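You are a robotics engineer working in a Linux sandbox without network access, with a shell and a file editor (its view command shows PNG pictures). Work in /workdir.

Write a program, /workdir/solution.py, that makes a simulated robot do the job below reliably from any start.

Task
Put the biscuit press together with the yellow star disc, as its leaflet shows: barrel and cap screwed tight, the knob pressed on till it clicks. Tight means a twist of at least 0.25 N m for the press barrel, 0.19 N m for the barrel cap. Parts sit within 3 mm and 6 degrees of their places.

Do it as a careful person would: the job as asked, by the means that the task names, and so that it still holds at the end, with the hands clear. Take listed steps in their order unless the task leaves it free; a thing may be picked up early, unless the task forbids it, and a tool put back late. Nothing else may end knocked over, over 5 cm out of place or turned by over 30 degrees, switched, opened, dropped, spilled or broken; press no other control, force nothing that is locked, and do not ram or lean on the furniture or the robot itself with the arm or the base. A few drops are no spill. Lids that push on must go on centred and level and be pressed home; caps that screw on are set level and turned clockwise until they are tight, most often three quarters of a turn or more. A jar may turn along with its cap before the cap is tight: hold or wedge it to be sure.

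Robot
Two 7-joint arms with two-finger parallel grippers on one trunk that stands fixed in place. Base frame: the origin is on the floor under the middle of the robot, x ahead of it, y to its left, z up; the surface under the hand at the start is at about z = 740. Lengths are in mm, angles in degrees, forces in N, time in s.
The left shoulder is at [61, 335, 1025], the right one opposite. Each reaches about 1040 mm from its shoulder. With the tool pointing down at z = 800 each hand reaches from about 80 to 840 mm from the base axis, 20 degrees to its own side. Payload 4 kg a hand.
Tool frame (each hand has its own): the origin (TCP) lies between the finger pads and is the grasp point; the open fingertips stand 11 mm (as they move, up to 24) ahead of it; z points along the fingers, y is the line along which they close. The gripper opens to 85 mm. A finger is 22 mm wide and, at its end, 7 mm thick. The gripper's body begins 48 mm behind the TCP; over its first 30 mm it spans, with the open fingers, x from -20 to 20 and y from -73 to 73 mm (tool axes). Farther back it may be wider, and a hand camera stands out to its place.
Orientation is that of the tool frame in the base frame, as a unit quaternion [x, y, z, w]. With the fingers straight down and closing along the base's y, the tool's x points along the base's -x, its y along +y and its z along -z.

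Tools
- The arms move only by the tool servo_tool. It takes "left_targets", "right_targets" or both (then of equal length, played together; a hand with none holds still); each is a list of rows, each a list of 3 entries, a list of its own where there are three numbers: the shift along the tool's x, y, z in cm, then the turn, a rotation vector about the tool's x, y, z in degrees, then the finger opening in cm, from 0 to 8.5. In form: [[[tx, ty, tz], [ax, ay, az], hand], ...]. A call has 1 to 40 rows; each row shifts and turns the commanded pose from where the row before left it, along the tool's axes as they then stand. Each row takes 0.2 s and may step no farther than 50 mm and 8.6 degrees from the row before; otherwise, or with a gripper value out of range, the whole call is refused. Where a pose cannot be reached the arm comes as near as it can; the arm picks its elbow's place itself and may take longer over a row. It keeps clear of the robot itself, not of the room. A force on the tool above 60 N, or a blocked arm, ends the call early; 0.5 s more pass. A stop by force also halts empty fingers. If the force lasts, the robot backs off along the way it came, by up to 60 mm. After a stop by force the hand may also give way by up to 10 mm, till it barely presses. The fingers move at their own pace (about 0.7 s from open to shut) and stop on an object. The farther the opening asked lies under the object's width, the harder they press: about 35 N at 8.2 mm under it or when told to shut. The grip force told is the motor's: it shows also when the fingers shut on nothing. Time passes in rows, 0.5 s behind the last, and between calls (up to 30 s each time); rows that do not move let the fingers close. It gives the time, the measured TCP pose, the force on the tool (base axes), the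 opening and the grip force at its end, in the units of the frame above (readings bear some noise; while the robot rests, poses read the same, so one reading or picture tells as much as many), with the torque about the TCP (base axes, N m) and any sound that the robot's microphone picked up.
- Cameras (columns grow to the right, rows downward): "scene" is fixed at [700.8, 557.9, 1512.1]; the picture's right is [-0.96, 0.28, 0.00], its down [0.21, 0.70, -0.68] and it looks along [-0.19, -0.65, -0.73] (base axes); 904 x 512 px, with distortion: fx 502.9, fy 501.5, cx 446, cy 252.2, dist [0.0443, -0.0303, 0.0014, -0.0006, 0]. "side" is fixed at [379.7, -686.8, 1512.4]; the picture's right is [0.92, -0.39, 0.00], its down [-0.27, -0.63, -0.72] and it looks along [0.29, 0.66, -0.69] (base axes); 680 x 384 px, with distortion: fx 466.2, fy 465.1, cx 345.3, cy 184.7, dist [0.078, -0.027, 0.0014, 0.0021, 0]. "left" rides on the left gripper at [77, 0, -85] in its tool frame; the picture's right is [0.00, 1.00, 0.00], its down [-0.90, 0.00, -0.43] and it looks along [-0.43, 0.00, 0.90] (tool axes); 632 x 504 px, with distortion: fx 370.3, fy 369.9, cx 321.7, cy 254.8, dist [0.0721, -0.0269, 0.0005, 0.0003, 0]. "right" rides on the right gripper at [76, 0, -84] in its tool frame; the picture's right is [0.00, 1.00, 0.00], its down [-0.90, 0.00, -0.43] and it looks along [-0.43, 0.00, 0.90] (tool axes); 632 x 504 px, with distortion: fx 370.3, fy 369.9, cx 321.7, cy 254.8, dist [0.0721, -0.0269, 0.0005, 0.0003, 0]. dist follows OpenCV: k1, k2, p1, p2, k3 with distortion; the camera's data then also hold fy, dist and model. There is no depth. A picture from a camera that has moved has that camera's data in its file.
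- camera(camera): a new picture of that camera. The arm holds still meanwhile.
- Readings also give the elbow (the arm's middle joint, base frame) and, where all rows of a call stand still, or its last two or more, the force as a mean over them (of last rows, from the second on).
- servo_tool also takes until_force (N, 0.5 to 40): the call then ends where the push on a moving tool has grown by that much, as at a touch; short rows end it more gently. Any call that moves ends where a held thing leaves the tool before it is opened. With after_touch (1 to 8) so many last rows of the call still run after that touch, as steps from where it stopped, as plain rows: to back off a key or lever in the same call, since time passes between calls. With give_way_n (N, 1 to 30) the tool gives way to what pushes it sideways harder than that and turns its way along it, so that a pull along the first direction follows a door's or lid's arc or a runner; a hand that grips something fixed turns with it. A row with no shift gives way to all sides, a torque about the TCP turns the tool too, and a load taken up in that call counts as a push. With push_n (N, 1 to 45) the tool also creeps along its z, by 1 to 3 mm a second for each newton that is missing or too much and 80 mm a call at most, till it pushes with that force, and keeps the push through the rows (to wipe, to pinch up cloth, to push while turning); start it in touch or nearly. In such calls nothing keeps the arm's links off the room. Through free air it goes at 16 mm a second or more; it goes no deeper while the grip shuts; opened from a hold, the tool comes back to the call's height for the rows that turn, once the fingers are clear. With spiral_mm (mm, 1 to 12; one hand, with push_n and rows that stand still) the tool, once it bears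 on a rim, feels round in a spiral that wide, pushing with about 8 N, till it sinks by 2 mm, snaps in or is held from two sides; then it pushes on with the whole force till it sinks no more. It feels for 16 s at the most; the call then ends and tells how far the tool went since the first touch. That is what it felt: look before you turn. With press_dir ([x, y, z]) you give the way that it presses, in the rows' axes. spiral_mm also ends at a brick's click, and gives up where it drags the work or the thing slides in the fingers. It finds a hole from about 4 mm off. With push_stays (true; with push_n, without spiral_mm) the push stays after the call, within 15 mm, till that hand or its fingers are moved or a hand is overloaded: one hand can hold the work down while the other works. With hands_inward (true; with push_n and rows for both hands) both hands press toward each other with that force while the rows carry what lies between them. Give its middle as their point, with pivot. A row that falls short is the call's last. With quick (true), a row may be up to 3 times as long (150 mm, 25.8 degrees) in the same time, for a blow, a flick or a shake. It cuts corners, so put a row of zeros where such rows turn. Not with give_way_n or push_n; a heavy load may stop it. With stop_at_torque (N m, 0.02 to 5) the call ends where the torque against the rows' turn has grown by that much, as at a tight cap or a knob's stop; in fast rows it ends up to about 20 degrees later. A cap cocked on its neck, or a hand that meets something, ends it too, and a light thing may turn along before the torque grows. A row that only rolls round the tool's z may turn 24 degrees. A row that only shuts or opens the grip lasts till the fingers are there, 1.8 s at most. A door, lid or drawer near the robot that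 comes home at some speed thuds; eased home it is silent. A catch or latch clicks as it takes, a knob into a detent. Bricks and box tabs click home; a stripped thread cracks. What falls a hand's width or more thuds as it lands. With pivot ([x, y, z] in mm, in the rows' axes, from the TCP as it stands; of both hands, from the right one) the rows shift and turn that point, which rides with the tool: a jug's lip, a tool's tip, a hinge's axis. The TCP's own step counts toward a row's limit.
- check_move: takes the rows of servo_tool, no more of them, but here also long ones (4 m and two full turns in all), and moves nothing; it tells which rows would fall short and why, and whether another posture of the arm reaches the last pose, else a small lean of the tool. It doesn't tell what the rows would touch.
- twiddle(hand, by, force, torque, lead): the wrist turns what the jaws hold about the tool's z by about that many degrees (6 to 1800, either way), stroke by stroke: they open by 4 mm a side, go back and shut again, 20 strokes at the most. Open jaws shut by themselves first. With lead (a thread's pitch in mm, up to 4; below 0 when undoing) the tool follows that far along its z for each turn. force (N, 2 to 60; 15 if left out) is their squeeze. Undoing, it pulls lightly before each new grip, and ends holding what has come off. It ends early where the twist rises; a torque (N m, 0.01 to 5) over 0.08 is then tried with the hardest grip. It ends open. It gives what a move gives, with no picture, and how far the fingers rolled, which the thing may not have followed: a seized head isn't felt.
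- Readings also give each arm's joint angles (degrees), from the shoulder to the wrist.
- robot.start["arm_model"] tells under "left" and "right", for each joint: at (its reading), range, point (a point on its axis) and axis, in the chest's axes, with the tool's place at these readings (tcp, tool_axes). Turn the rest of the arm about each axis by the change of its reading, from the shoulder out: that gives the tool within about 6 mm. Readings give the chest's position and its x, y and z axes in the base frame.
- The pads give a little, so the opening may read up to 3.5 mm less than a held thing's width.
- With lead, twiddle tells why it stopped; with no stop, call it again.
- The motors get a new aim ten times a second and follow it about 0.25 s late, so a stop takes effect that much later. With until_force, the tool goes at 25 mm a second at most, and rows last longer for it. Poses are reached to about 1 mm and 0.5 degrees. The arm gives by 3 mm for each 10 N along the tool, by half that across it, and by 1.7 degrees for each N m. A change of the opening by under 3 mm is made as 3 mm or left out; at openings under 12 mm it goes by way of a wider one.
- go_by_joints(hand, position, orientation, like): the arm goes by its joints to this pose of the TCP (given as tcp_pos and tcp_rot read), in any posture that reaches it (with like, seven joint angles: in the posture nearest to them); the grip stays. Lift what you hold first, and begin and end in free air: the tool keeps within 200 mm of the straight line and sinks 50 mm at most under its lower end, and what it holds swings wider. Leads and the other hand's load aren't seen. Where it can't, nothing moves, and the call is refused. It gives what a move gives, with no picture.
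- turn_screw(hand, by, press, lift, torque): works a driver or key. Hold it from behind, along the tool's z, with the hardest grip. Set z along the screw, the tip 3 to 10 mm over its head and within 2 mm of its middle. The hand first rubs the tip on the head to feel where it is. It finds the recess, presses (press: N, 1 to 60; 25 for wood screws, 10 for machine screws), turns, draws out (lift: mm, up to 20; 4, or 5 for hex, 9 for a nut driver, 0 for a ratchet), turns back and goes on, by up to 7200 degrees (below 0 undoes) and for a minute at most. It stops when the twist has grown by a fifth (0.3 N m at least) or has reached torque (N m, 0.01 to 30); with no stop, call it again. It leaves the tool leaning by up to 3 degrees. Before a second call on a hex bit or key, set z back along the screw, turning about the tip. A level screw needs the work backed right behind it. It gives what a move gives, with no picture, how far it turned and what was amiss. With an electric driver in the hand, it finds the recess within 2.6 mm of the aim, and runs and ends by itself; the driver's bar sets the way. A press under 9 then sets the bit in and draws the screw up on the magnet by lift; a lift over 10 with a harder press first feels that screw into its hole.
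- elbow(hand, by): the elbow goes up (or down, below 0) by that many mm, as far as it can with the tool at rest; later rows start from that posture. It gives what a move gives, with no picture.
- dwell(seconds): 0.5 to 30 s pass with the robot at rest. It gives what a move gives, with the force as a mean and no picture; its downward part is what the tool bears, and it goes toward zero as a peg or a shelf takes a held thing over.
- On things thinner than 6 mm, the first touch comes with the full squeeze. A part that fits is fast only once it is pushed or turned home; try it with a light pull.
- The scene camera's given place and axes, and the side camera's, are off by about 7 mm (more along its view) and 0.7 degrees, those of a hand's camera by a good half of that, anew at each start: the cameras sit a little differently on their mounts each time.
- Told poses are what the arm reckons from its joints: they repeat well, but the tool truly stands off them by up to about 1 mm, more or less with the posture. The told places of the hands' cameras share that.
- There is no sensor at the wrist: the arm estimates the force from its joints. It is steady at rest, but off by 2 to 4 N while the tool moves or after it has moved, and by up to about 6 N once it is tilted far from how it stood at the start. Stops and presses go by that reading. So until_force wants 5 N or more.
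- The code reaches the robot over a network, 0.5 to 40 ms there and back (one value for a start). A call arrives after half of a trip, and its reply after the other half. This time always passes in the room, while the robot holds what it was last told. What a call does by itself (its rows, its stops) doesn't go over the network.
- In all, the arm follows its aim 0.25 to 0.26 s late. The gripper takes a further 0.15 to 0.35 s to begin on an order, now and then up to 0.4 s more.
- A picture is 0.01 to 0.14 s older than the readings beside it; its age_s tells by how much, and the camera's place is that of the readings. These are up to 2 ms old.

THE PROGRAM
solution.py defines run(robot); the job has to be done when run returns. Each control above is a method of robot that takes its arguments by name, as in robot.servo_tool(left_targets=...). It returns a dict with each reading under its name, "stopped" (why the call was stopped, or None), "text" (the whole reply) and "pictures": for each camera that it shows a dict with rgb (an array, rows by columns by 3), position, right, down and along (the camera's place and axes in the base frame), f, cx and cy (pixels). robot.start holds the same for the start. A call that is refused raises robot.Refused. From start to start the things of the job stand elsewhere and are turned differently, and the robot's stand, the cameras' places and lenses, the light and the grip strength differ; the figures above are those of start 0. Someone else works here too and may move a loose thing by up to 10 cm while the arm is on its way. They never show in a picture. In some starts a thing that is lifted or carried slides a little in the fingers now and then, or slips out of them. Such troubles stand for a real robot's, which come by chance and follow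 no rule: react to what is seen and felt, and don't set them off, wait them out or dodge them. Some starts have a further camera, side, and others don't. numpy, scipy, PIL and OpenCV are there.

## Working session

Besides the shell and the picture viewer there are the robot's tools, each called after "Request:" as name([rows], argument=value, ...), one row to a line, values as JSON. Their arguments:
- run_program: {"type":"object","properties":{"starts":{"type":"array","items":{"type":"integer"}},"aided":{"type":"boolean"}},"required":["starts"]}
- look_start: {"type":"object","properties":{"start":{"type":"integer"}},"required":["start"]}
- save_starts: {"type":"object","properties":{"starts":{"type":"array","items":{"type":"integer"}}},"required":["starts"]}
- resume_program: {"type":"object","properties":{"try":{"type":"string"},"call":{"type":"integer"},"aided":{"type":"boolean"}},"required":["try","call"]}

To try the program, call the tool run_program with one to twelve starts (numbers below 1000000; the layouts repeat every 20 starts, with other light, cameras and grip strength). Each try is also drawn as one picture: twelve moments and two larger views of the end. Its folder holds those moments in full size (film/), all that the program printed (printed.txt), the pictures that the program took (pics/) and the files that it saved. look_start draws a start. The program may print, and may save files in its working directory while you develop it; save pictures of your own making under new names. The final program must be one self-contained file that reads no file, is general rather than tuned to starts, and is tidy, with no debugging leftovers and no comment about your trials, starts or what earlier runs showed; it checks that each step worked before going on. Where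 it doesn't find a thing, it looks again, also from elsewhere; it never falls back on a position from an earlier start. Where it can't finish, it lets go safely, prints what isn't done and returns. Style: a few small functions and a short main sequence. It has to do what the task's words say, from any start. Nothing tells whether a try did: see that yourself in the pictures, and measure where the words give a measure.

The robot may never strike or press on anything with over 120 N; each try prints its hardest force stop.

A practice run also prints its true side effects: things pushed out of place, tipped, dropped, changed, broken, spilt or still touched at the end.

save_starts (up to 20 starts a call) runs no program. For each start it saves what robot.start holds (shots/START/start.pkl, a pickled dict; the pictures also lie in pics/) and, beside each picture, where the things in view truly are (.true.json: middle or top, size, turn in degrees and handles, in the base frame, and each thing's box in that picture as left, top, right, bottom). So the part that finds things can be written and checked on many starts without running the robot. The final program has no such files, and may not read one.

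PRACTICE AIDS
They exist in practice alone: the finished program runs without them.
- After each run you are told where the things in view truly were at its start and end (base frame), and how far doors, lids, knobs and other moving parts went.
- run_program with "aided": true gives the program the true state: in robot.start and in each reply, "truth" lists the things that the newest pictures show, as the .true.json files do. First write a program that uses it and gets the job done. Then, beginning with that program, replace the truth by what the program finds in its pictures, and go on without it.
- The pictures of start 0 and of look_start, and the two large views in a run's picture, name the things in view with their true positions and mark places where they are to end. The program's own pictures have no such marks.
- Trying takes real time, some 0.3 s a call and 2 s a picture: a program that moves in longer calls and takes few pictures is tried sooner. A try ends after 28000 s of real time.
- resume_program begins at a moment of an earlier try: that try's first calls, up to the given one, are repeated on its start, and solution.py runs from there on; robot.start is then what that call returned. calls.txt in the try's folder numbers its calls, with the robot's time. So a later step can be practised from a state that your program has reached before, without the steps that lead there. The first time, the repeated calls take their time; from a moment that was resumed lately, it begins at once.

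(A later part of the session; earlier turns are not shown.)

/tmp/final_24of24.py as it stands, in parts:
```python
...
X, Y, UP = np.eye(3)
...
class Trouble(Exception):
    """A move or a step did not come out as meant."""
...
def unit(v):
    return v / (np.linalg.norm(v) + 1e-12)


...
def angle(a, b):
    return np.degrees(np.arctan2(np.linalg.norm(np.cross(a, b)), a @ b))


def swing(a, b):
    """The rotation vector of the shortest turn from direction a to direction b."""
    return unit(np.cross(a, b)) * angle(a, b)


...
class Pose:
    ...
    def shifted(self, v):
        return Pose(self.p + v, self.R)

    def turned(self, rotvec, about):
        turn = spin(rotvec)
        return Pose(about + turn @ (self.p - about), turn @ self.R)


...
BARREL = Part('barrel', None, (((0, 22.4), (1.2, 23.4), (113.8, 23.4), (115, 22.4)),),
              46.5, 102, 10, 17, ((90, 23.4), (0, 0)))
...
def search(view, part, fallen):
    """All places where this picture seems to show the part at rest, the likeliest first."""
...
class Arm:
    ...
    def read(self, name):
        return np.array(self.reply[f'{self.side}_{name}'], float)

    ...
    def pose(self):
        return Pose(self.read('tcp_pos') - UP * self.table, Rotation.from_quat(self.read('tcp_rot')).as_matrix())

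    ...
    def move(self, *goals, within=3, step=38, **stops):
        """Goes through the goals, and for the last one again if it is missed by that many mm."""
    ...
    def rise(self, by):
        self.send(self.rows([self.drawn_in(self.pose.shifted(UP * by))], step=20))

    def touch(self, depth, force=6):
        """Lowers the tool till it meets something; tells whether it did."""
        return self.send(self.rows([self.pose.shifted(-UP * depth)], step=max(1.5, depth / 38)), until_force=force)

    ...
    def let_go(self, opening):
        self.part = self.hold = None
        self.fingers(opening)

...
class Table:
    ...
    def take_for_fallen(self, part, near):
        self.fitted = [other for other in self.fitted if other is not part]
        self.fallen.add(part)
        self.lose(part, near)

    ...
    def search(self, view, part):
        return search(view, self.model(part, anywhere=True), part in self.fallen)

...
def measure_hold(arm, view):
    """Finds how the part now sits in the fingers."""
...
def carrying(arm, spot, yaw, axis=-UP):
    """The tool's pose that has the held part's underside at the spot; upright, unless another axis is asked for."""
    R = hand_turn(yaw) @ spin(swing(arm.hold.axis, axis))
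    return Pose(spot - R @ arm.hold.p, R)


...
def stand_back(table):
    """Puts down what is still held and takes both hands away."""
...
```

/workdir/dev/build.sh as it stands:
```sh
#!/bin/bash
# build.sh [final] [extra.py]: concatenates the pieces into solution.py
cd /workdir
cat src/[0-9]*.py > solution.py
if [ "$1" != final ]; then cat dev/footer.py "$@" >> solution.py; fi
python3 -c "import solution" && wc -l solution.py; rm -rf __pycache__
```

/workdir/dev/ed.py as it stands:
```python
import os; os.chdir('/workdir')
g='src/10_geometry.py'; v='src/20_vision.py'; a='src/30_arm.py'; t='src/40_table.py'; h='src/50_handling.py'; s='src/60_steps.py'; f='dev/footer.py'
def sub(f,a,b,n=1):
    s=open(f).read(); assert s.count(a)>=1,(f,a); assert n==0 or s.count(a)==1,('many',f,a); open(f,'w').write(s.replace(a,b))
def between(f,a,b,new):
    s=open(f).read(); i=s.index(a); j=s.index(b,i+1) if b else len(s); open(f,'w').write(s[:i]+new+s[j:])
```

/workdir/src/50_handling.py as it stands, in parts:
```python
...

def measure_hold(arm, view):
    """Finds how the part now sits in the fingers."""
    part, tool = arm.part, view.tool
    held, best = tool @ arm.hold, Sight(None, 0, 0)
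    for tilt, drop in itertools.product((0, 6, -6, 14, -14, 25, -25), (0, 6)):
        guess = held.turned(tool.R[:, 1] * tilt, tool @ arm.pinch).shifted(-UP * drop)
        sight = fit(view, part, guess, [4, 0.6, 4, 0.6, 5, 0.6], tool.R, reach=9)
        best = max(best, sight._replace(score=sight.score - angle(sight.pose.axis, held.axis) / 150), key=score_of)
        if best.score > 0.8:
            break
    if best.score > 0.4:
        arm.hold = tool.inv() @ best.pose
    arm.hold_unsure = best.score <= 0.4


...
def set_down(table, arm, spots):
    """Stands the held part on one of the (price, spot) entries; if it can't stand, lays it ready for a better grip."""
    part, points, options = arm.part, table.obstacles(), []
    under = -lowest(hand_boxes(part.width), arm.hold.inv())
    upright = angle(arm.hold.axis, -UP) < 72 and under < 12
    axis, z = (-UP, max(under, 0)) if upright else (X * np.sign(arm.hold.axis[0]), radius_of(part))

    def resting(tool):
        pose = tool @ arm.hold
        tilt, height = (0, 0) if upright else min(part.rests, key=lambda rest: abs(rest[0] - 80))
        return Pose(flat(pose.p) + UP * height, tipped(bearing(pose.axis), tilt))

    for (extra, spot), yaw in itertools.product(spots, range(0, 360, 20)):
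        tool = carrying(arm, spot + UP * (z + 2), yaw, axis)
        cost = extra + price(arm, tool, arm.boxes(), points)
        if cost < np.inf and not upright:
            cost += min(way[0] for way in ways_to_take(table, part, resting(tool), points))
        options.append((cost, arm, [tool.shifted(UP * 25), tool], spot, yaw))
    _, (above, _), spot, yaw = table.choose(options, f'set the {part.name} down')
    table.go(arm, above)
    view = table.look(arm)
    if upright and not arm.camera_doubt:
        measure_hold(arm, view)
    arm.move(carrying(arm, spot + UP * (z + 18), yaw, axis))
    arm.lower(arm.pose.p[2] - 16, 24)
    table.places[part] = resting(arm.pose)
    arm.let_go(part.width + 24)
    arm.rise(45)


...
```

```bash
cd /workdir; awk '/fit_part barrel/{f=1} f' runs/063_start416/log.txt | grep -v ' view \| = choose' | head -100 | sed -e 's/ F \[[^]]*\]//' -e 's/  */ /g' | cut -c1-200
```

```text
 320.3 c204 > fit_part barrel
 320.3 c204 > place_foot 
 320.3 c204 > insert barrel
 320.3 c204 > pick barrel
 325.5 c206 . R servo 21 [711.4 -74.2 88.2] yaw 173 lean 0.4 w 73.3 J [ 23 68 9 30 -9 83 -26] ez 441 
 325.5 c207 = see barrel [797.7 -90.4 23.4] score 0.97 share 1.00 err [-0.2 -1.5 0.4] true [741.0, -81.0, 763.0] tilt 90 yaw -8.0
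 326.6 c208 . R servo 2 [714.3 -78.5 63. ] yaw 172 lean 0.4 w 73.3 J [ 23 68 9 34 -9 78 -26] ez 438 
 328.5 c209 . R servo 7 {'until_force': 10} [713.1 -79.1 35.5] yaw 172 lean 0.3 w 73.3 J [ 23 70 9 35 -9 75 -26] ez 428 
 328.5 c210 = see barrel [797.3 -90.4 23.4] score 0.87 share 0.83 err [-0.6 -1.6 0.4] true [741.0, -81.0, 763.0] tilt 90 yaw -8.0
 330.6 c211 . R servo 1 [713.2 -79.1 35.9] yaw 172 lean 0.3 w 47.2 J [ 23 70 9 35 -9 75 -26] ez 428 
 331.4 c212 . R servo 1 [713.2 -79. 35.9] yaw 172 lean 0.3 w 47.2 J [ 23 70 9 35 -9 75 -26] ez 428 
 332.5 c213 . R servo 3 [713.5 -79.6 60. ] yaw 172 lean 0.3 w 47.2 J [ 23 69 9 33 -9 79 -26] ez 434 
 332.5 c213 > set_down right
 364.0 c215 . R servo 24 [698.2 -85.5 192.3] yaw 172 lean 0.1 w 37.6 J [ 23 61 9 26 -8 93 -27] ez 487 stopped in row 5 (right hand): the held thing left the tool; the commanded pose is now the measure
 364.0 c215 TROUBLE in set_down the barrel slipped out of the fingers
 364.0 c215 > withdraw 
 364.0 c215 = lose LOST barrel [782.3 -97.2 0. ]
 365.0 c216 . R servo 1 [698.3 -85.3 191.9] yaw 172 lean 0.1 w 51.7 J [ 23 61 9 26 -8 93 -27] ez 487 
 365.7 c217 . R servo 1 [698.3 -85.3 191.9] yaw 172 lean 0.1 w 51.7 J [ 23 61 9 26 -8 93 -27] ez 487 
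 367.2 c218 . R servo 5 [685.3 -90.2 257.5] yaw 172 lean 0.1 w 51.7 J [ 22 59 9 18 -8 102 -27] ez 499 
 367.2 c218 > survey 
 369.0 c220 . R servo 6 [ 714.8 -114.8 298.1] yaw -160 lean 14.7 w 85.3 J [19 45 4 43 -4 78 4] ez 583 
 373.6 c223 . R servo 12 [ 625.2 -209.7 299.7] yaw -80 lean 0.4 w 85.3 J [ 7 39 -12 52 7 89 84] ez 611 
 378.8 c226 . R servo 7 [ 652.2 -423.4 300.5] yaw -60 lean 0.4 w 85.3 J [-15 43 -15 45 10 93 124] ez 592 
 382.9 c228 . R servo 10 [ 439.8 -499.4 275.6] yaw -120 lean 0.3 w 85.3 J [-27 17 -4 92 1 71 83] ez 688 
 386.2 c230 . L servo 13 [605.9 108. 298.6] yaw 40 lean 0.2 w 85.3 J [ 22 41 1 48 0 91 118] ez 603 
 391.8 c232 . L servo 13 [438.8 500.5 273.9] yaw 120 lean 0.4 w 85.3 J [-6 17 25 94 -8 71 92] ez 687 
 392.6 c233 . L elbow 0 {'by': 300} [439. 500.3 273.9] yaw 120 lean 0.4 w 85.3 J [-6 17 25 94 -8 71 92] ez 687 left hand out of reach, approached as far as the arm can: row 1
 396.2 c235 . R servo 15 [ 569.2 -469.7 300.3] yaw 140 lean 0.3 w 85.3 J [ -6 31 17 66 -9 84 -18] ez 644 
 401.6 c237 . R servo 15 [ 439.5 -500.5 275.5] yaw -120 lean 0.3 w 85.3 J [-26 16 -2 93 1 70 84] ez 689 
 405.6 c239 . L servo 17 [465.2 -88.6 296.9] yaw 60 lean 0.3 w 85.3 J [45 40 -1 51 1 90 73] ez 608 
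 410.8 c242 . L servo 10 [680.7 46.2 275. ] yaw 120 lean 29.8 w 85.3 J [ 17 38 3 66 -27 58 56] ez 616 
 410.8 c243 = survey cap [611.9 105.2 0. ] ax [0. 0. 1.]; knob [ 813. -164.3 0. ] ax [0. 0. 1.]; plunger [628.6 -72.6 -0. ] ax [0. 0. 1.]; foot [400.1 -23.7 0. ] ax [0. 0. 1.]; barrel [734.8 -85.5 0. 
 410.8 c243 > fit_part barrel
 410.8 c243 > place_foot 
 410.8 c243 > insert barrel
 410.8 c243 > pick barrel
 417.0 c244 . L servo 15 [438.6 499. 273.6] yaw 120 lean 0.1 w 85.3 J [-12 16 16 94 -5 71 89] ez 688 
 420.6 c246 . R servo 15 [730. -80.9 165.3] yaw -40 lean 34.8 w 72.5 J [ 30 56 -10 53 45 68 89] ez 519 
 420.6 c247 = see barrel [734.9 -86.4 0. ] score 0.90 share 0.89 err [ 0.9 -1.4 0.5] true [734.0, -85.0, 797.0] tilt 180 yaw -17.0
 421.7 c248 . R servo 2 [730. -82. 139.1] yaw -40 lean 35.1 w 72.5 J [31 58 -9 55 46 66 86] ez 510 
 423.6 c249 . R servo 7 {'until_force': 10} [729.8 -82.4 111.5] yaw -40 lean 35.0 w 72.5 J [31 60 -8 55 47 64 84] ez 496 
 423.6 c250 = see barrel [735.1 -86.4 0. ] score 0.76 share 1.00 err [ 1.1 -1.4 0.5] true [734.0, -85.0, 797.0] tilt 180 yaw -17.0
 427.8 c251 . R servo 1 [729.8 -82.3 112. ] yaw -40 lean 35.0 w 47.2 J [31 60 -8 55 47 64 84] ez 496 
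 428.5 c252 . R servo 1 [729.8 -82.3 112. ] yaw -40 lean 35.0 w 47.2 J [31 60 -8 55 47 64 84] ez 497 
 429.6 c253 . R servo 3 [730. -82.1 136.7] yaw -40 lean 35.0 w 47.2 J [31 58 -9 54 46 66 86] ez 507 
 434.8 c255 . R servo 21 [430. 55. 164.] yaw -60 lean 35.3 w 47.2 J [58 51 -8 65 35 88 46] ez 551 
 434.8 c256 > measure_hold 
 434.8 c256 = measure_hold barrel moved [ 1.3 -0.9 -0.6] (underside [ 0.8 0.3 -0.3]) turned [-0.5 -0.3 0.4] scores 0.93 err [ 0.4 -1.7 -0.2] true [433.0, 51.0, 850.0] tilt 179 yaw -37.0
 434.8 c256 = see foot [400.3 -24.3 0. ] score 1.00 share 1.00 err [ 0.3 -1.3 0.2] true [400.0, -23.0, 752.0] tilt 0 yaw -102.0
 436.3 c257 . R servo 4 [398.7 -19.3 152.2] yaw -60 lean 34.5 w 47.2 J [56 42 -9 85 35 78 41] ez 596 
 437.6 c258 . R servo 3 {'until_force': 10} [398.3 -18.9 143.2] yaw -60 lean 34.7 w 47.2 J [56 43 -9 86 35 76 40] ez 593 
 438.5 c259 . R servo 2 [398.3 -18.8 143.7] yaw -60 lean 34.7 w 47.2 J [56 43 -9 86 35 76 40] ez 594 
 439.5 c260 . R servo 2 [397.6 -19.7 143.6] yaw -60 lean 34.7 w 47.2 J [56 43 -9 86 35 76 40] ez 594 
 442.2 c261 . R servo 11 {'until_force': 6} [398.2 -19.9 128.8] yaw -60 lean 34.7 w 47.2 J [56 44 -9 87 36 74 39] ez 588 
 443.1 c262 . R servo 2 [398.1 -20. 129.7] yaw -60 lean 34.7 w 47.2 J [56 44 -9 87 36 75 39] ez 588 
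 444.2 c263 . R servo 1 [398.1 -20. 129.8] yaw -60 lean 34.7 w 61.1 J [56 44 -9 87 36 75 39] ez 588 
 445.0 c264 . R servo 1 [398.1 -20. 129.7] yaw -60 lean 34.7 w 61.1 J [56 44 -9 87 36 75 39] ez 588 
 446.3 c265 . R servo 4 [398.1 -20.3 169.8] yaw -60 lean 34.6 w 60.9 J [ 56 41 -10 85 35 79 42] ez 605 
 446.3 c265 > feel_top barrel
 449.2 c267 . R servo 11 [400.5 -24. 196.1] yaw -105 lean 0.2 w 61.1 J [ 34 27 -11 93 6 60 28] ez 661 
 449.2 c268 = see foot [400.1 -24.2 0. ] score 0.97 share 1.00 err [ 0.1 -1.2 0.2] true [400.0, -23.0, 752.0] tilt 0 yaw -102.0
 450.3 c269 . R servo 2 [399.9 -24.4 181.3] yaw -105 lean 0.1 w 35.9 J [ 34 28 -11 95 6 58 28] ez 657 
 451.1 c270 . R servo 1 [400. -24.3 181.5] yaw -105 lean 0.1 w 35.9 J [ 34 28 -11 95 6 58 28] ez 658 
 451.8 c271 . R servo 1 [400. -24.3 181.4] yaw -105 lean 0.1 w 35.9 J [ 34 28 -11 95 6 58 28] ez 657 
 456.5 c272 . R servo 23 {'until_force': 6} [400.4 -23.8 155.2] yaw -105 lean 0.1 w 35.9 J [ 35 30 -11 97 6 54 27] ez 650 stopped in row 21 (right hand): force lies on the row's line, as far along as 
 457.9 c273 . R servo 4 [400.1 -24.3 194.7] yaw -105 lean 0.1 w 35.9 J [ 34 27 -11 94 6 60 28] ez 661 
 457.9 c273 = feel_top 0.6
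 457.9 c273 TROUBLE in fit_part the barrel does not meet the thread, so its other end goes down
 457.9 c273 > withdraw 
 459.0 c274 . R servo 1 [400.1 -24.2 194.8] yaw -105 lean 0.5 w 50.0 J [ 35 27 -11 94 6 60 28] ez 661 
 459.7 c275 . R servo 1 [400.1 -24.2 194.8] yaw -105 lean 0.5 w 50.0 J [ 35 27 -11 94 6 60 28] ez 661 
 461.2 c276 . R servo 5 [399.7 -23.6 259.6] yaw -105 lean 0.5 w 50.0 J [ 34 23 -12 87 5 71 28] ez 672 
 461.2 c276 > fit_part barrel
 461.2 c276 > place_foot 
 461.2 c276 > insert barrel
 461.2 c276 > pick barrel
 463.6 c278 . R servo 8 [397.5 -17.5 183.5] yaw -68 lean 34.8 w 72.9 J [ 54 42 -11 79 33 86 38] ez 597 
 463.6 c279 = see barrel [400.7 -25.1 132. ] score 0.89 share 0.90 err [ 0.7 -1.1 0.5] true [400.0, -24.0, 814.0] tilt 180 yaw -37.0
 464.7 c280 . R servo 2 [397.7 -19.4 155.6] yaw -68 lean 35.2 w 72.9 J [ 54 44 -11 81 34 82 36] ez 587 
 466.6 c281 . R servo 7 {'until_force': 10} [398.3 -18.7 128.5] yaw -68 lean 35.0 w 72.9 J [ 54 46 -10 83 34 79 34] ez 576 
 466.6 c282 = see barrel [400.9 -25.1 132. ] score 0.74 share 1.00 err [ 0.9 -1.1 0.5] true [400.0, -24.0, 814.0] tilt 180 yaw -37.0
 468.7 c283 . R servo 1 [398.6 -18.9 128.6] yaw -68 lean 34.7 w 46.4 J [ 54 46 -11 83 34 79 34] ez 577 
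 469.4 c284 . R servo 1 [398.6 -18.9 128.6] yaw -68 lean 34.7 w 46.4 J [ 54 46 -11 83 34 79 34] ez 577 
 470.6 c285 . R servo 3 [398.6 -18.4 153.8] yaw -68 lean 34.7 w 46.4 J [ 54 44 -11 82 34 82 36] ez 587 
 470.6 c285 > set_down right
 480.2 c287 . R servo 22 [416.9 100.9 56. ] yaw -20 lean 55.4 w 46.4 J [ 19 83 -43 39 -3 96 121] ez 341 
 481.7 c288 . R elbow 0 {'by': 300} [416.8 100.7 56.7] yaw -20 lean 55.4 w 46.4 J [ 24 79 -20 40 -23 98 130] ez 369 right hand out of reach, approached as far as the arm can: row 1
 482.8 c290 . R servo 2 [417.1 100.8 46.8] yaw -20 lean 55.5 w 46.4 J [ 24 80 -20 39 -23 98 130] ez 361 
 486.7 c291 . R servo 18 {'until_force': 6} [417.7 101.5 28.3] yaw -20 lean 55.5 w 46.4 J [ 24 82 -20 38 -22 97 131] ez 347 stopped in row 17 (right hand): force lies on the row's line, as far along a
 488.0 c292 . R servo 1 [417.7 101.5 28.2] yaw -20 lean 55.5 w 70.3 J [ 24 82 -20 38 -22 97 131] ez 347 
 488.7 c293 . R servo 1 [417.7 101.4 28.2] yaw -20 lean 55.5 w 70.3 J [ 24 82 -20 38 -22 97 131] ez 347 
 490.0 c294 . R servo 4 [417.1 101.2 73.4] yaw -20 lean 55.4 w 70.3 J [ 24 77 -21 40 -23 99 129] ez 379 
 490.0 c294 > pick barrel
 498.8 c296 . R servo 32 [317.4 138.4 85.8] yaw 163 lean 42.8 w 73.3 J [ 92 56 19 78 28 66 -112] ez 520 
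 498.8 c297 = see barrel [422.4 100. 23.4] score 0.97 share 1.00 err [ 1.3 -1.5 -0.6] true [367.0, 121.0, 764.0] tilt 90 yaw 70.0
 499.9 c298 . R servo 2 [319.8 139.1 59.1] yaw 163 lean 42.6 w 73.3 J [ 92 58 19 79 28 62 -114] ez 506 
 501.8 c299 . R servo 7 {'until_force': 10} [319.4 137.6 32.2] yaw 164 lean 42.4 w 73.3 J [ 92 61 18 79 27 60 -115] ez 488 
 501.8 c300 = see barrel [422.3 100.1 23.4] score 0.99 share 1.00 err [ 1.1 -1.5 -0.6] true [367.0, 121.0, 764.0] tilt 90 yaw 70.0
 503.3 c301 . R servo 1 [319.4 137.7 32.4] yaw 164 lean 42.4 w 46.4 J [ 92 61 18 79 27 60 -115] ez 489 
```

View /workdir/runs/063_start416/film.png

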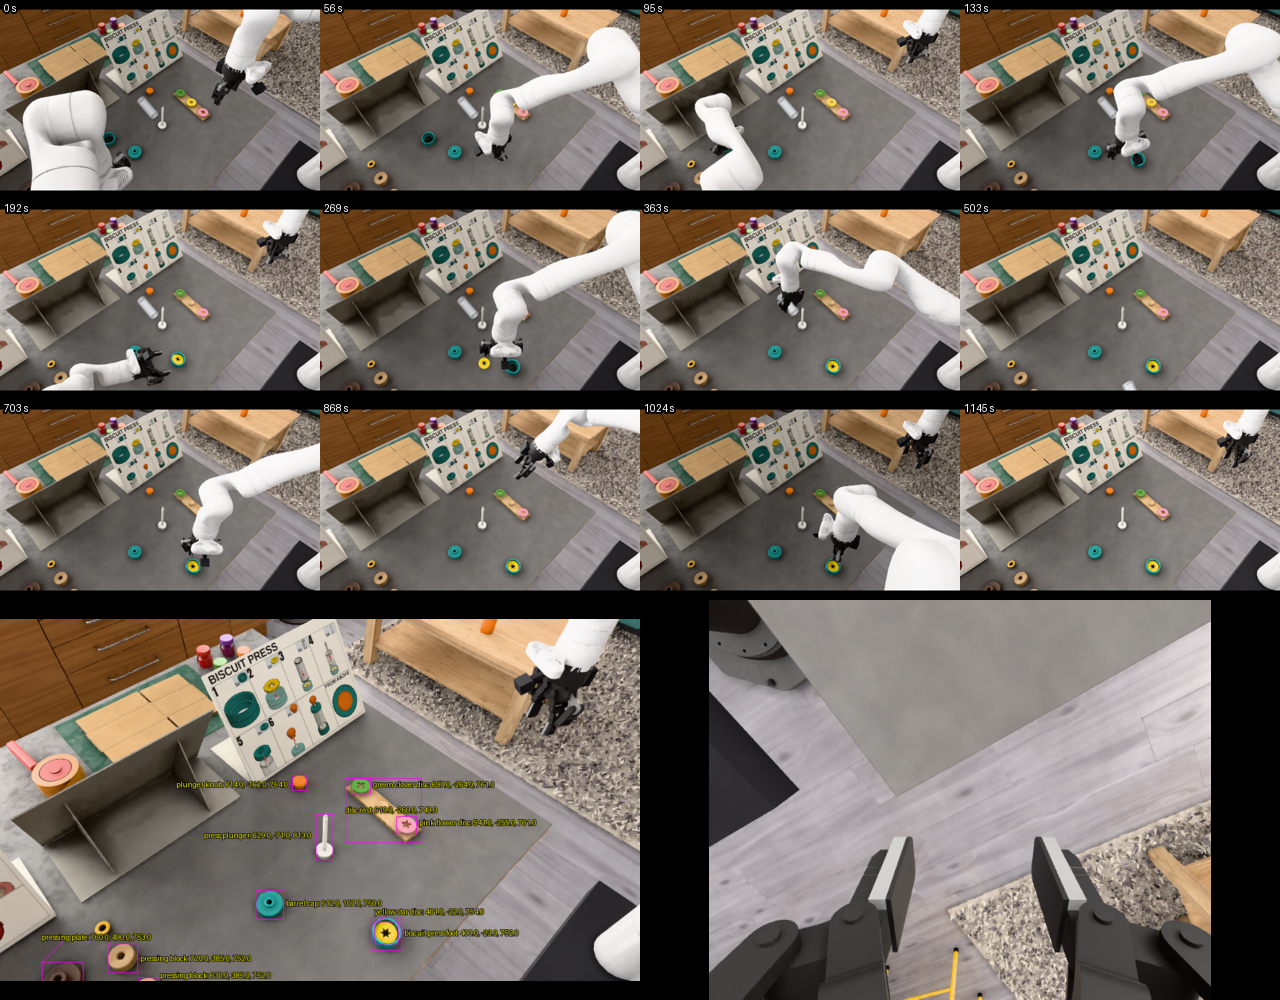

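```bash
cd /workdir; awk '$1>=503 && $1<=520' runs/063_start416/log.txt | sed -e 's/ F \[[^]]*\]//' -e 's/  */ /g' | cut -c1-230 | head -24; echo; grep -h 'left the tool' runs/0[456]*/log.txt | wc -l; echo; grep -B7 -A7 'no way to bring' runs/063_start415/log.txt | sed -e 's/ F \[[^]]*\]//' -e 's/  */ /g' | cut -c1-200
```

```text
 503.3 c301 . R servo 1 [319.4 137.7 32.4] yaw 164 lean 42.4 w 46.4 J [ 92 61 18 79 27 60 -115] ez 489 
 504.1 c302 . R servo 1 [319.4 137.6 32.4] yaw 164 lean 42.4 w 46.4 J [ 92 61 18 79 27 60 -115] ez 489 
 505.2 c303 . R servo 3 [319.4 137.6 57.2] yaw 164 lean 42.4 w 46.4 J [ 92 58 19 79 27 62 -113] ez 505 
 505.2 c304 = choose bring the barrel to the press price 44 of 19/48
 506.6 c305 . R servo 24 [318.8 137.2 149.8] yaw 164 lean 42.6 w 37.2 J [ 92 50 18 77 28 71 -108] ez 556 stopped in row 5 (right hand): the held thing left the tool; the commanded pose is now the measured one
 506.6 c305 TROUBLE in insert the barrel slipped out of the fingers
 506.6 c305 > withdraw 
 506.6 c305 = lose LOST barrel [421.6 99.5 0. ]
 507.8 c306 . R servo 1 [318.8 137.3 150. ] yaw 164 lean 42.6 w 51.2 J [ 92 50 18 77 28 71 -108] ez 556 heard: thud, thud
 508.5 c307 . R servo 1 [318.8 137.3 149.9] yaw 164 lean 42.6 w 51.2 J [ 92 50 18 77 28 71 -108] ez 556 
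 510.0 c308 . R servo 5 [280. 158.6 198.2] yaw 164 lean 42.6 w 51.2 J [ 94 48 15 70 28 81 -107] ez 566 
 510.0 c308 > survey 
 510.0 c309 = choose look over the table price 4 of 110/110
 514.5 c310 . R servo 19 [428.2 128.6 300.1] yaw -100 lean 0.2 w 85.3 J [ 44 42 -17 48 12 92 23] ez 599 
 514.5 c311 view 58 right
 514.5 c312 = choose look over the table price 6 of 65/65
 520.0 c313 . R servo 12 [ 634.7 -210.3 298.4] yaw -100 lean 0.1 w 85.3 J [ 5 42 -16 48 10 91 63] ez 601 
 520.0 c314 view 59 right

56

 289.4 c180 check r right hand would fall short: row 1 (row 1: the arm would meet the other arm; short by 6.0 mm and 0.0 degrees; another posture of the arm reaches the last pose)
 289.4 c181 check r right hand would fall short: row 1 (row 1: the arm would meet the other arm; short by 6.0 mm and 0.0 degrees; another posture of the arm reaches the last pose)
 289.4 c182 check r right hand would fall short: row 1, 2 (row 1: the arm would meet the other arm; short by 32.0 mm and 0.0 degrees; another posture of the arm reaches the last pose)
 289.4 c183 check r right hand would fall short: row 1, 6, 7, 8, 9, 10, 11, 12, 13 (row 1: the arm would meet the other arm; short by 6.0 mm and 0.0 degrees; another posture of the arm reaches the las
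 289.4 c184 check r right hand would fall short: row 1 (row 1: the arm would meet the other arm; short by 6.0 mm and 0.0 degrees; another posture of the arm reaches the last pose)
 289.4 c185 check r right hand would fall short: row 1 (row 1: the arm would meet the other arm; short by 6.0 mm and 0.0 degrees; another posture of the arm reaches the last pose)
 289.4 c186 check r right hand would fall short: row 1, 4, 5, 6, 7, 8, 9, 10, 11, 12, 13 (row 1: the arm would meet the other arm; short by 6.0 mm and 0.0 degrees; another posture of the arm reaches t
 289.4 c186 TROUBLE in choose there is no way to bring the barrel to the press
 289.4 c186 > withdraw 
 292.4 c187 . R servo 5 [336.7 227.8 122.2] yaw 140 lean 42.1 w 46.4 J [ 85 71 20 34 18 96 -116] ez 422 
 292.4 c187 > fit_part barrel
 292.4 c187 > place_foot 
 292.4 c187 > insert barrel
 292.4 c188 check r right hand would fall short: row 5, 6, 7, 8, 9, 10, 11 (row 5: the arm would meet the robot's body; short by 33.0 mm and 28.0 degrees; another posture of the arm reaches the last p
 292.4 c189 check r right hand would fall short: row 11 (row 11: the arm would meet the robot's body; short by 85.0 mm and 0.0 degrees; another posture of the arm reaches the last pose)
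```

```bash
cd /workdir; python3 - <<'E'
import re,glob,numpy as np
def vec(s): return np.array([float(x) for x in s.split()])
rows=[]
for f in sorted(glob.glob('runs/0[2-6]*/log.txt')):
    L=open(f).read().split('\n')
    for i,l in enumerate(L):
        m=re.search(r'TROUBLE in (\w+) the (barrel|plunger|cap|knob|foot|yellow disc) slipped',l)
        if not m: continue
        part=m.group(2)
        prev=next(x for x in L[i::-1] if ' servo ' in x)
        p=re.search(r'\[([^\]]*)\] yaw (\S+) lean (\S+)',prev)
        row=re.search(r'stopped in row (\d+)',prev)
        lost=None;found=None
        for x in L[i+1:]:
            mm=re.search(r'LOST '+part+r' \[([^\]]*)\]',x)
            if mm and lost is None: lost=vec(mm.group(1))
            mm=re.search(r'= survey .*?'+part+r' \[([^\]]*)\] ax \[([^\]]*)\]',x)
            if mm: found=vec(mm.group(1))+vec(mm.group(2))*(57 if part=='barrel' else 0);break
            if 'nowhere' in x: break
        if part=='barrel': rows.append((vec(p.group(1))[2],float(p.group(3)),row and row.group(1),None if found is None else round(np.linalg.norm((found-vec(p.group(1)))[:2])),f[5:17],m.group(1)))
for r in sorted(rows,key=lambda r:r[0]): print(*r)
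E
grep -h 'fell short' runs/0[3-6]*/log.txt | grep TROUBLE | sed 's/.*TROUBLE/TROUBLE/' | sort | uniq -c; grep -l 'fell short' runs/0[4-6]*/log.txt; awk '$2>=480 && $2<=800' runs/062_start416/calls.txt | awk '{printf "%s:%s ", $1, substr($4,1,3)} END{print ""}'
```

```text
57.7 41.9 None 51 049_start168 pick
59.1 42.1 None 55 020_start100 pick
61.7 0.2 13 17 044_start135 set_down
73.5 55.0 35 53 046_start145 set_down
108.2 45.3 5 34 034_start121 insert
149.8 42.6 5 None 063_start416 insert
156.8 34.2 15 90 046_start145 insert
159.7 43.0 25 18 024_start114 insert
161.0 47.7 30 None 034_start121 insert
164.1 48.0 16 165 046_start145 insert
173.3 54.6 5 48 020_start100 set_down
174.7 43.0 16 112 049_start158 set_down
192.3 0.1 5 37 063_start416 set_down
197.2 55.4 18 32 036_start134 set_down
199.5 41.8 5 8 043_start135 insert
      2 TROUBLE in pick the left arm fell short
      3 TROUBLE in pick the right arm fell short
runs/043_start132/log.txt
runs/044_start138/log.txt
304:ser 305:ser 306:cam 307:ser 308:ser 309:ser 310:che 311:ser 312:ser 313:che 314:ser 315:ser 316:che 317:ser 318:ser 319:che 320:ser 321:ser 322:che 323:ser 324:ser 325:che 326:ser 327:ser 328:che 329:ser 330:ser 331:che 332:ser 333:ser 334:che 335:ser 336:ser 337:ser 338:che 339:ser 340:cam 341:ser 342:ser 343:ser 344:ser 345:ser 346:ser 347:ser 348:elb 349:che 350:ser 351:elb 352:cam 353:ser 354:ser 
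```

```bash
cd /workdir; sed -n '296,341p' runs/062_start416/calls.txt | awk '{printf "%s@%s:%s ", $1,$2, substr($4,1,3)} END{print ""}'; cat > solution.py <<'E'
def run(robot):
    print(robot.start['text'][:1500])
E
```

```text
296@468.6:cam 297@470.2:che 298@473.2:ser 299@473.2:cam 300@475.3:che 301@478.1:ser 302@479.6:elb 303@479.7:cam 304@480.7:ser 305@482.6:ser 306@482.6:cam 307@484.7:ser 308@485.4:ser 309@486.5:ser 310@512.2:che 311@518.1:ser 312@519.6:ser 313@541.4:che 314@547.1:ser 315@548.7:ser 316@569.2:che 317@570.5:ser 318@572.0:ser 319@592.6:che 320@595.6:ser 321@597.1:ser 322@619.8:che 323@622.4:ser 324@623.9:ser 325@654.0:che 326@656.9:ser 327@658.5:ser 328@683.9:che 329@686.2:ser 330@687.8:ser 331@713.0:che 332@718.6:ser 333@720.1:ser 334@745.9:che 335@748.9:ser 336@749.8:ser 337@751.3:ser 338@776.4:che 339@778.3:ser 340@778.3:cam 341@779.3:ser 
```

Request:
resume_program(try="062_start416", call=314)

```text
start 416: the program ran to its end; ended at 547 s after 0 calls; force stops 0; side effects: bp barrel is still touched; picture: runs/064_start416/film.png
truly, at the start (base frame, mm): biscuit press foot middle [736.0, 152.0, 752.0], turned -119.0 degrees; yellow star disc middle [619.0, -260.0, 761.0], turned 87.0 degrees; press plunger middle [629.0, -71.0, 813.0], turned 162.0 degrees; press barrel middle [741.0, -81.0, 763.0], turned -8.0 degrees; barrel cap middle [612.0, 107.0, 750.0], turned 41.0 degrees; plunger knob middle [814.0, -162.0, 754.0], turned -20.0 degrees; pink flower disc middle [541.0, -255.0, 761.0], turned 87.0 degrees; pressing block middle [630.0, 385.0, 752.0], turned 90.0 degrees; disc rest middle [619.0, -260.0, 749.0], turned 177.0 degrees; green clover disc middle [697.0, -264.0, 761.0], turned 87.0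 degrees; strainer plate middle [640.0, 490.0, 748.0], turned 90.0 degrees; pressing block middle [720.0, 385.0, 752.0], turned 90.0 degrees
truly, at the end (base frame, mm): biscuit press foot middle [395.0, -3.0, 752.0], turned -151.0 degrees; yellow star disc middle [396.0, -3.0, 754.0], turned 6.0 degrees; press plunger middle [629.0, -71.0, 813.0], turned 162.0 degrees; press barrel middle [397.0, 192.0, 801.0], turned 174.0 degrees; barrel cap middle [612.0, 107.0, 750.0], turned 41.0 degrees; plunger knob middle [814.0, -162.0, 754.0], turned -20.0 degrees; pressing block middle [630.0, 385.0, 752.0], turned 90.0 degrees; strainer plate middle [640.0, 490.0, 748.0], turned 90.0 degrees; pressing block middle [720.0, 385.0, 752.0], turned 90.0 degrees; pressing plate middle [760.0, 490.0, 753.0], turned 90.0 degrees
time: 547.1
left_tcp_pos: [438.5, 499.9, 1013.9]
left_tcp_rot: [0.867, -0.498, 0.003, 0.002]
left_wrist_force: [-0.2, -0.4, -0.2]
left_ft_torque: [0.03, 0.12, -0.21]
left_gripper_width: 84.8
left_gripper_force: 0.0
left_joint angles: [-22.0, 16.3, 3.5, 93.3, -1.5, 70.4, 85.7]
left_elbow: [167.8, 380.0, 1428.1]
right_tcp_pos: [386.6, 200.0, 827.2]
right_tcp_rot: [0.938, -0.345, 0.018, -0.004]
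right_wrist_force: [4.8, -7.0, 32.5]
right_ft_torque: [-0.71, -0.44, 0.2]
right_gripper_width: 46.0
right_gripper_force: 42.0
right_joint angles: [78.1, 58.2, 43.8, 64.5, -36.9, 69.4, -77.6]
right_elbow: [141.0, 20.9, 1243.0]
right joints allow a turn about the tool's z of: [110.0, -300.0]
chest position: [-0.4, -0.2, 1024.9]
chest axes: [[1.0, 0.0, 0.0003], [0.0, 1.0, 0.0003], [-0.0003, -0.0003, 1.0]]
```

```bash
cd /workdir; ls runs/062_start416/pics | tr '\n' ' ' | cut -c1-1500; echo; ls runs/064_start416 runs/064_start416/film; sed -n '280,296p' runs/062_start416/calls.txt | awk '{printf "%s@%s:%s ", $1,$2, substr($4,1,3)} END{print ""}'; grep -c camera runs/062_start416/calls.txt; head -306 runs/062_start416/calls.txt | grep -c camera
```

```text
000_left.json 000_left.png 000_right.json 000_right.png 000_scene.json 000_scene.png 000_side.json 000_side.png 009_right.json 009_right.png 014_left.json 014_left.png 032_left.json 032_left.png 036_left.json 036_left.png 044_left.json 044_left.png 054_left.json 054_left.png 056_left.json 056_left.png 058_left.json 058_left.png 062_left.json 062_left.png 064_left.json 064_left.png 069_right.json 069_right.png 072_right.json 072_right.png 074_right.json 074_right.png 078_right.json 078_right.png 080_right.json 080_right.png 084_right.json 084_right.png 087_right.json 087_right.png 099_right.json 099_right.png 103_right.json 103_right.png 108_left.json 108_left.png 111_left.json 111_left.png 118_left.json 118_left.png 129_left.json 129_left.png 140_left.json 140_left.png 155_left.json 155_left.png 169_left.json 169_left.png 174_right.json 174_right.png 180_left.json 180_left.png 183_left.json 183_left.png 186_left.json 186_left.png 192_right.json 192_right.png 196_left.json 196_left.png 202_right.json 202_right.png 207_left.json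 207_left.png 210_left.json 210_left.png 216_right.json 216_right.png 221_left.json 221_left.png 226_left.json 226_left.png 240_left.json 240_left.png 252_left.json 252_left.png 257_right.json 257_right.png 260_right.json 260_right.png 265_right.json 265_right.png 271_right.json 271_right.png 281_right.json 281_right.png 283_right.json 283_right.png 285_right.json 285_right.png 288_right.json 288_right.png 290_right.json 290_right.png 293_right.json 293_

runs/064_start416:
calls.txt
film
film.png
printed.txt
solution.py

runs/064_start416/film:
00_0s.png
01_42s.png
02_68s.png
03_90s.png
04_119s.png
05_149s.png
06_178s.png
07_223s.png
08_281s.png
09_359s.png
10_448s.png
11_547s.png
280@449.6:ser 281@449.8:che 282@454.5:ser 283@454.5:cam 284@455.5:ser 285@457.4:ser 286@458.4:ser 287@458.4:cam 288@460.5:ser 289@461.2:ser 290@462.4:ser 291@463.5:ser 292@464.3:ser 293@465.8:ser 294@465.9:che 295@468.6:ser 296@468.6:cam 
84
59
```

```bash
cd /workdir; ls runs/062_start416/pics | grep png | tail -32 | tr '\n' ' '; python3 - <<'E'
import cv2,glob,numpy as np
fs=sorted(glob.glob('runs/062_start416/pics/*.png'))
fs=[f for f in fs if 283<=int(f.split('/')[-1][:3])<=352]
ims=[]
for f in fs[:9]:
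    i=cv2.resize(cv2.imread(f),(420,335)); cv2.putText(i,f.split('/')[-1],(5,20),0,0.6,(0,0,255),2); ims.append(i)
ims=ims[:8]
i=cv2.imread('runs/064_start416/film/11_547s.png'); ims.append(cv2.resize(i,(420,335)))
while len(ims)%3: ims.append(ims[0]*0)
cv2.imwrite('dev/m1.png',np.vstack([np.hstack(ims[k:k+3]) for k in range(0,len(ims),3)]))
E
```

```text
313_right.png 322_right.png 326_right.png 335_right.png 339_right.png 343_right.png 346_right.png 387_right.png 400_left.png 406_left.png 409_left.png 416_left.png 429_left.png 440_left.png 442_right.png 479_left.png 489_right.png 493_right.png 499_right.png 509_right.png 517_right.png 520_right.png 526_right.png 537_right.png 547_right.png 549_left.png 585_right.png 593_right.png 596_right.png 604_right.png 614_right.png 622_right.png 
```

View /workdir/dev/m1.png

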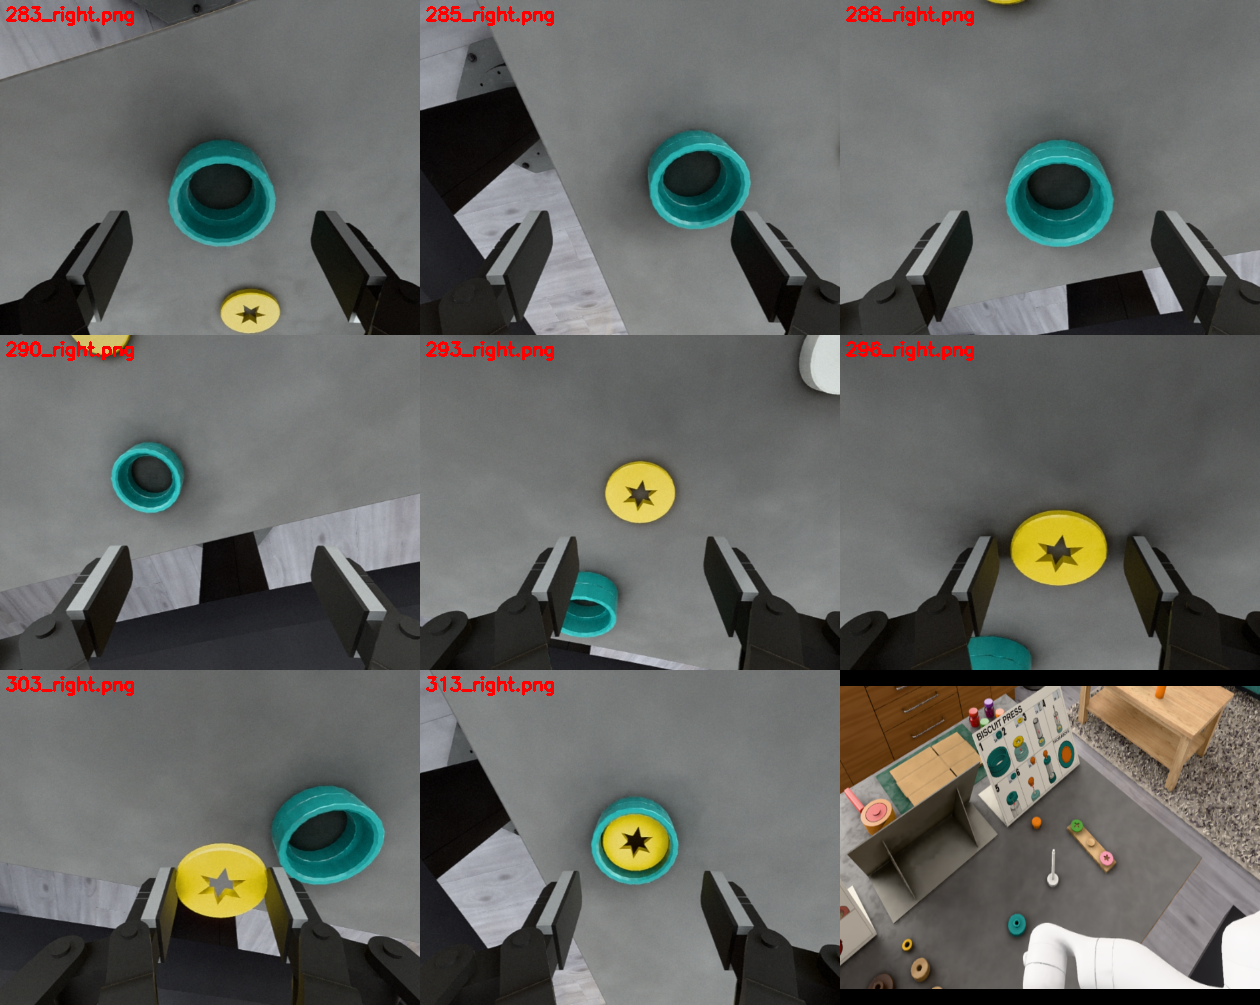

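```bash
cd /workdir; python3 - <<'E'
import cv2,glob,numpy as np
fs=[f'runs/062_start416/pics/{n}_right.png' for n in (326,335,339,343,346,387)]
ims=[]
for f in fs:
    i=cv2.resize(cv2.imread(f),(380,303)); cv2.putText(i,f.split('/')[-1],(5,20),0,0.6,(0,0,255),2); ims.append(i)
cv2.imwrite('dev/m1.png',np.vstack([np.hstack(ims[k:k+3]) for k in range(0,len(ims),3)]))
E
```

```text
(no output)
```

View /workdir/dev/m1.png

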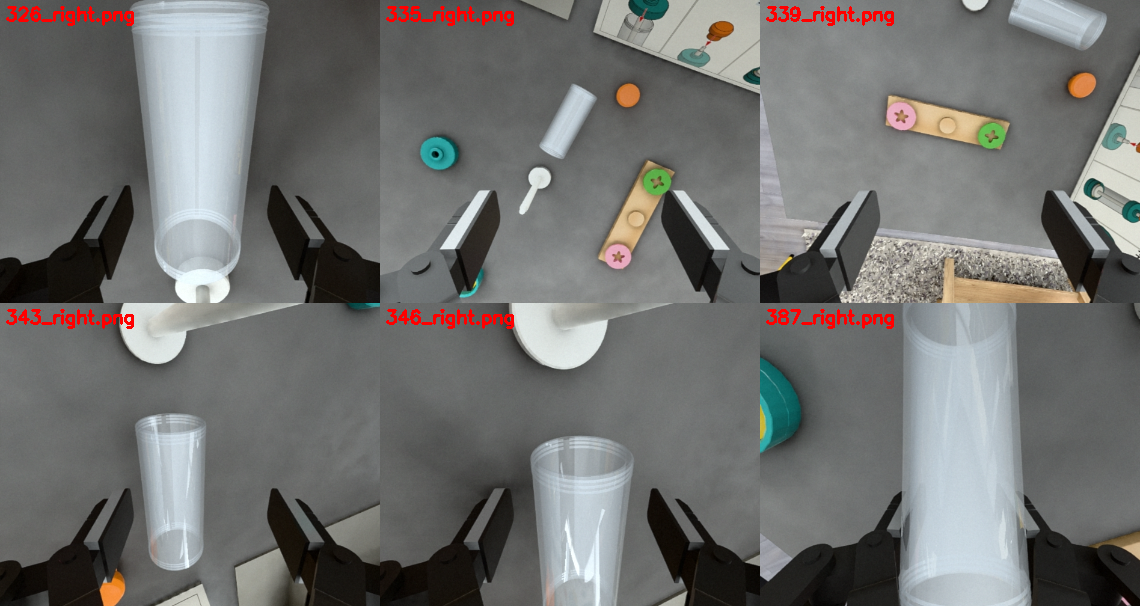

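```bash
cd /workdir; awk '/fit_part yellow disc/{f=1} /tip_out/{f=0; exit} f' runs/063_start416/log.txt | grep -v ' view \| = choose\|check' | sed -e 's/ F \[[^]]*\]//' -e 's/ J \[.*ez [0-9]*//' -e 's/  */ /g' | cut -c1-210 | tail -26; cat dev/exp_drop.py; cat dev/exp_short.py
```

```text
 154.9 c84 . R servo 1 [ 619. -260.4 41. ] yaw 180 lean 0.1 w 46.8 
 156.1 c85 . R servo 3 [ 619.4 -260.5 66. ] yaw 180 lean 0.1 w 46.8 
 160.0 c87 . R servo 16 [520.2 -34.8 71.7] yaw -105 lean 0.1 w 46.8 
 160.0 c88 > measure_hold 
 160.0 c88 = measure_hold yellow disc moved [ 0.5 -0.8 1.2] (underside [ 0.5 -0.8 1.2]) turned [-0.6 0.5 0. ] scores 0.85 err [-0.1 -2.3 -1.2] true [520.0, -34.0, 792.0] tilt 1 yaw 161.0
 160.0 c88 = see foot [462.2 -0.1 0. ] score 1.00 share 1.00 err [ 0.2 -1.1 0.2] true [462.0, 1.0, 752.0] tilt 0 yaw -45.0
 161.3 c89 . R servo 3 [462.9 -1.1 61.1] yaw -105 lean 0.7 w 46.8 
 162.7 c90 . R servo 4 [463.6 -1.1 57.9] yaw -105 lean 17.5 w 46.8 
 164.0 c91 . R servo 4 {'until_force': 10} [462.3 -3. 49.9] yaw -105 lean 17.4 w 46.8 
 164.9 c92 . R servo 2 [462.4 -2.9 50. ] yaw -105 lean 17.4 w 46.8 
 165.9 c93 . R servo 2 [462.3 -1.5 50.2] yaw -105 lean 17.4 w 46.8 
 166.8 c94 . R servo 2 [463.4 -2.4 50.5] yaw -105 lean 17.4 w 46.8 
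 169.1 c95 . R servo 9 {'until_force': 10} [459.5 -11.8 51.2] yaw -105 lean 17.7 w 46.8 
 170.5 c96 . R servo 1 [458.9 -12.5 50.4] yaw -105 lean 17.7 w 60.9 
 171.2 c97 . R servo 1 [459. -12.3 50.5] yaw -105 lean 17.7 w 60.9 
 172.5 c98 . R servo 4 [459.1 -12.9 90.4] yaw -105 lean 17.8 w 60.9 
 172.5 c98 > feel_top yellow disc
 174.0 c100 . R servo 4 [462.3 0.4 88.5] yaw -105 lean 0.1 w 60.9 
 174.0 c101 = see foot [461.6 -1.1 0. ] score 1.00 share 1.00 err [-0.4 -1.1 0.2] true [462.0, 0.0, 752.0] tilt 0 yaw -45.0
 175.6 c102 . R servo 2 [461.5 -1. 75. ] yaw -105 lean 0.1 w 0.0 
 176.3 c103 . R servo 1 [461.5 -0.9 75.1] yaw -105 lean 0.1 w 0.0 
 177.0 c104 . R servo 1 [461.4 -1. 75. ] yaw -105 lean 0.1 w 0.0 
 181.6 c105 . R servo 28 {'until_force': 6} [461.7 -1.2 49.1] yaw -105 lean 0.1 w 0.0 stopped in row 20 (right hand): force lies on the row's line, as far along as the tool got
 183.1 c106 . R servo 11 {'until_force': 6} [461.6 -1.3 49. ] yaw -105 lean 0.1 w 0.0 stopped in row 4 (right hand): force lies on the row's line, as far along as the tool got
 184.4 c107 . R servo 4 [461.9 -1.6 96.9] yaw -105 lean 0.1 w 0.0 
 184.4 c107 = feel_top 8.1
import random as _rnd
_done=set(); _DROP=(FOOT,DISC,PLUNGER,CAP,KNOB)
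_send=Arm.send
def _dropping(self,rows,**stops):
    if self.part in _DROP and self.part not in _done and len(rows)>=7 and not stops:
        _done.add(self.part); r=_rnd.Random(int(self.pose.p[0]*100)); k=r.randrange(2,len(rows))
        z=[[0,0,0],[0,0,0],8.5]
        rows=rows[:k]+[[q[0],q[1],8.5] for q in rows[k:k+3]]+[z]
        self.reply=self.robot.servo_tool(**{self.side+'_targets':rows[-40:]})
        print('dropped',self.part.name,self.pose.p.round()); _L('DROPPED',self.part.name)
        return _send(self,[[[0,0,0],[0,0,0],self.asked/10]]) or _send(self,[[[0,0,0],[0,0,0],self.asked/10]])
    return _send(self,rows,**stops)
Arm.send=_dropping
_fp=fit_part
class _Enough(Exception): pass
def fit_part(table,part):
    if part is BARREL: stand_back(table); raise _Enough('enough')
    return _fp(table,part)
_tb.format_exc=(lambda f: lambda: '' if 'enough' in f() else f())(_tb.format_exc)
```

```bash
cd /workdir/dev; python3 - <<'E'
from ed import *
sub(h,'''        options.append((cost, arm, [tool.shifted(UP * 25), tool], spot, yaw))
''','''        options.append((cost, arm, [tool.shifted(UP * (25 if upright else 85)), tool], spot, yaw))
''')
sub(h,'''        measure_hold(arm, view)
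    arm.move(carrying(arm, spot + UP * (z + 18), yaw, axis))
''','''        measure_hold(arm, view)
    if not upright and arm.touch(60, 12):
        arm.let_go(part.width + 24)
        arm.rise(45)
        table.take_for_fallen(part, spot)
        raise Trouble(f'the {part.name} had swung down in the fingers')
    arm.move(carrying(arm, spot + UP * (z + 18), yaw, axis))
''')
E
cat > exp_swing.py <<'E'
import random as _rnd
_sd=set_down; _once=[]
def set_down(table,arm,spots):
    if arm.part is BARREL and not _once and angle(arm.hold.axis,-UP)>90:
        _once.append(1); by=_rnd.Random(int(arm.pose.p[0]*100)).choice((35,55,55))
        want=X*np.sign(arm.hold.axis[0])
        arm.hold=arm.hold.turned(unit(swing(arm.hold.axis,want))*by,arm.pinch); print('hold falsified by',by)
    return _sd(table,arm,spots)
_sc=screw
class _Enough(Exception): pass
def screw(table,part):
    stand_back(table); raise _Enough('enough')
_tb.format_exc=(lambda f: lambda: '' if 'enough' in f() else f())(_tb.format_exc)
E
cd ..; dev/build.sh dev/exp_swing.py
```

```text
1583 solution.py
```

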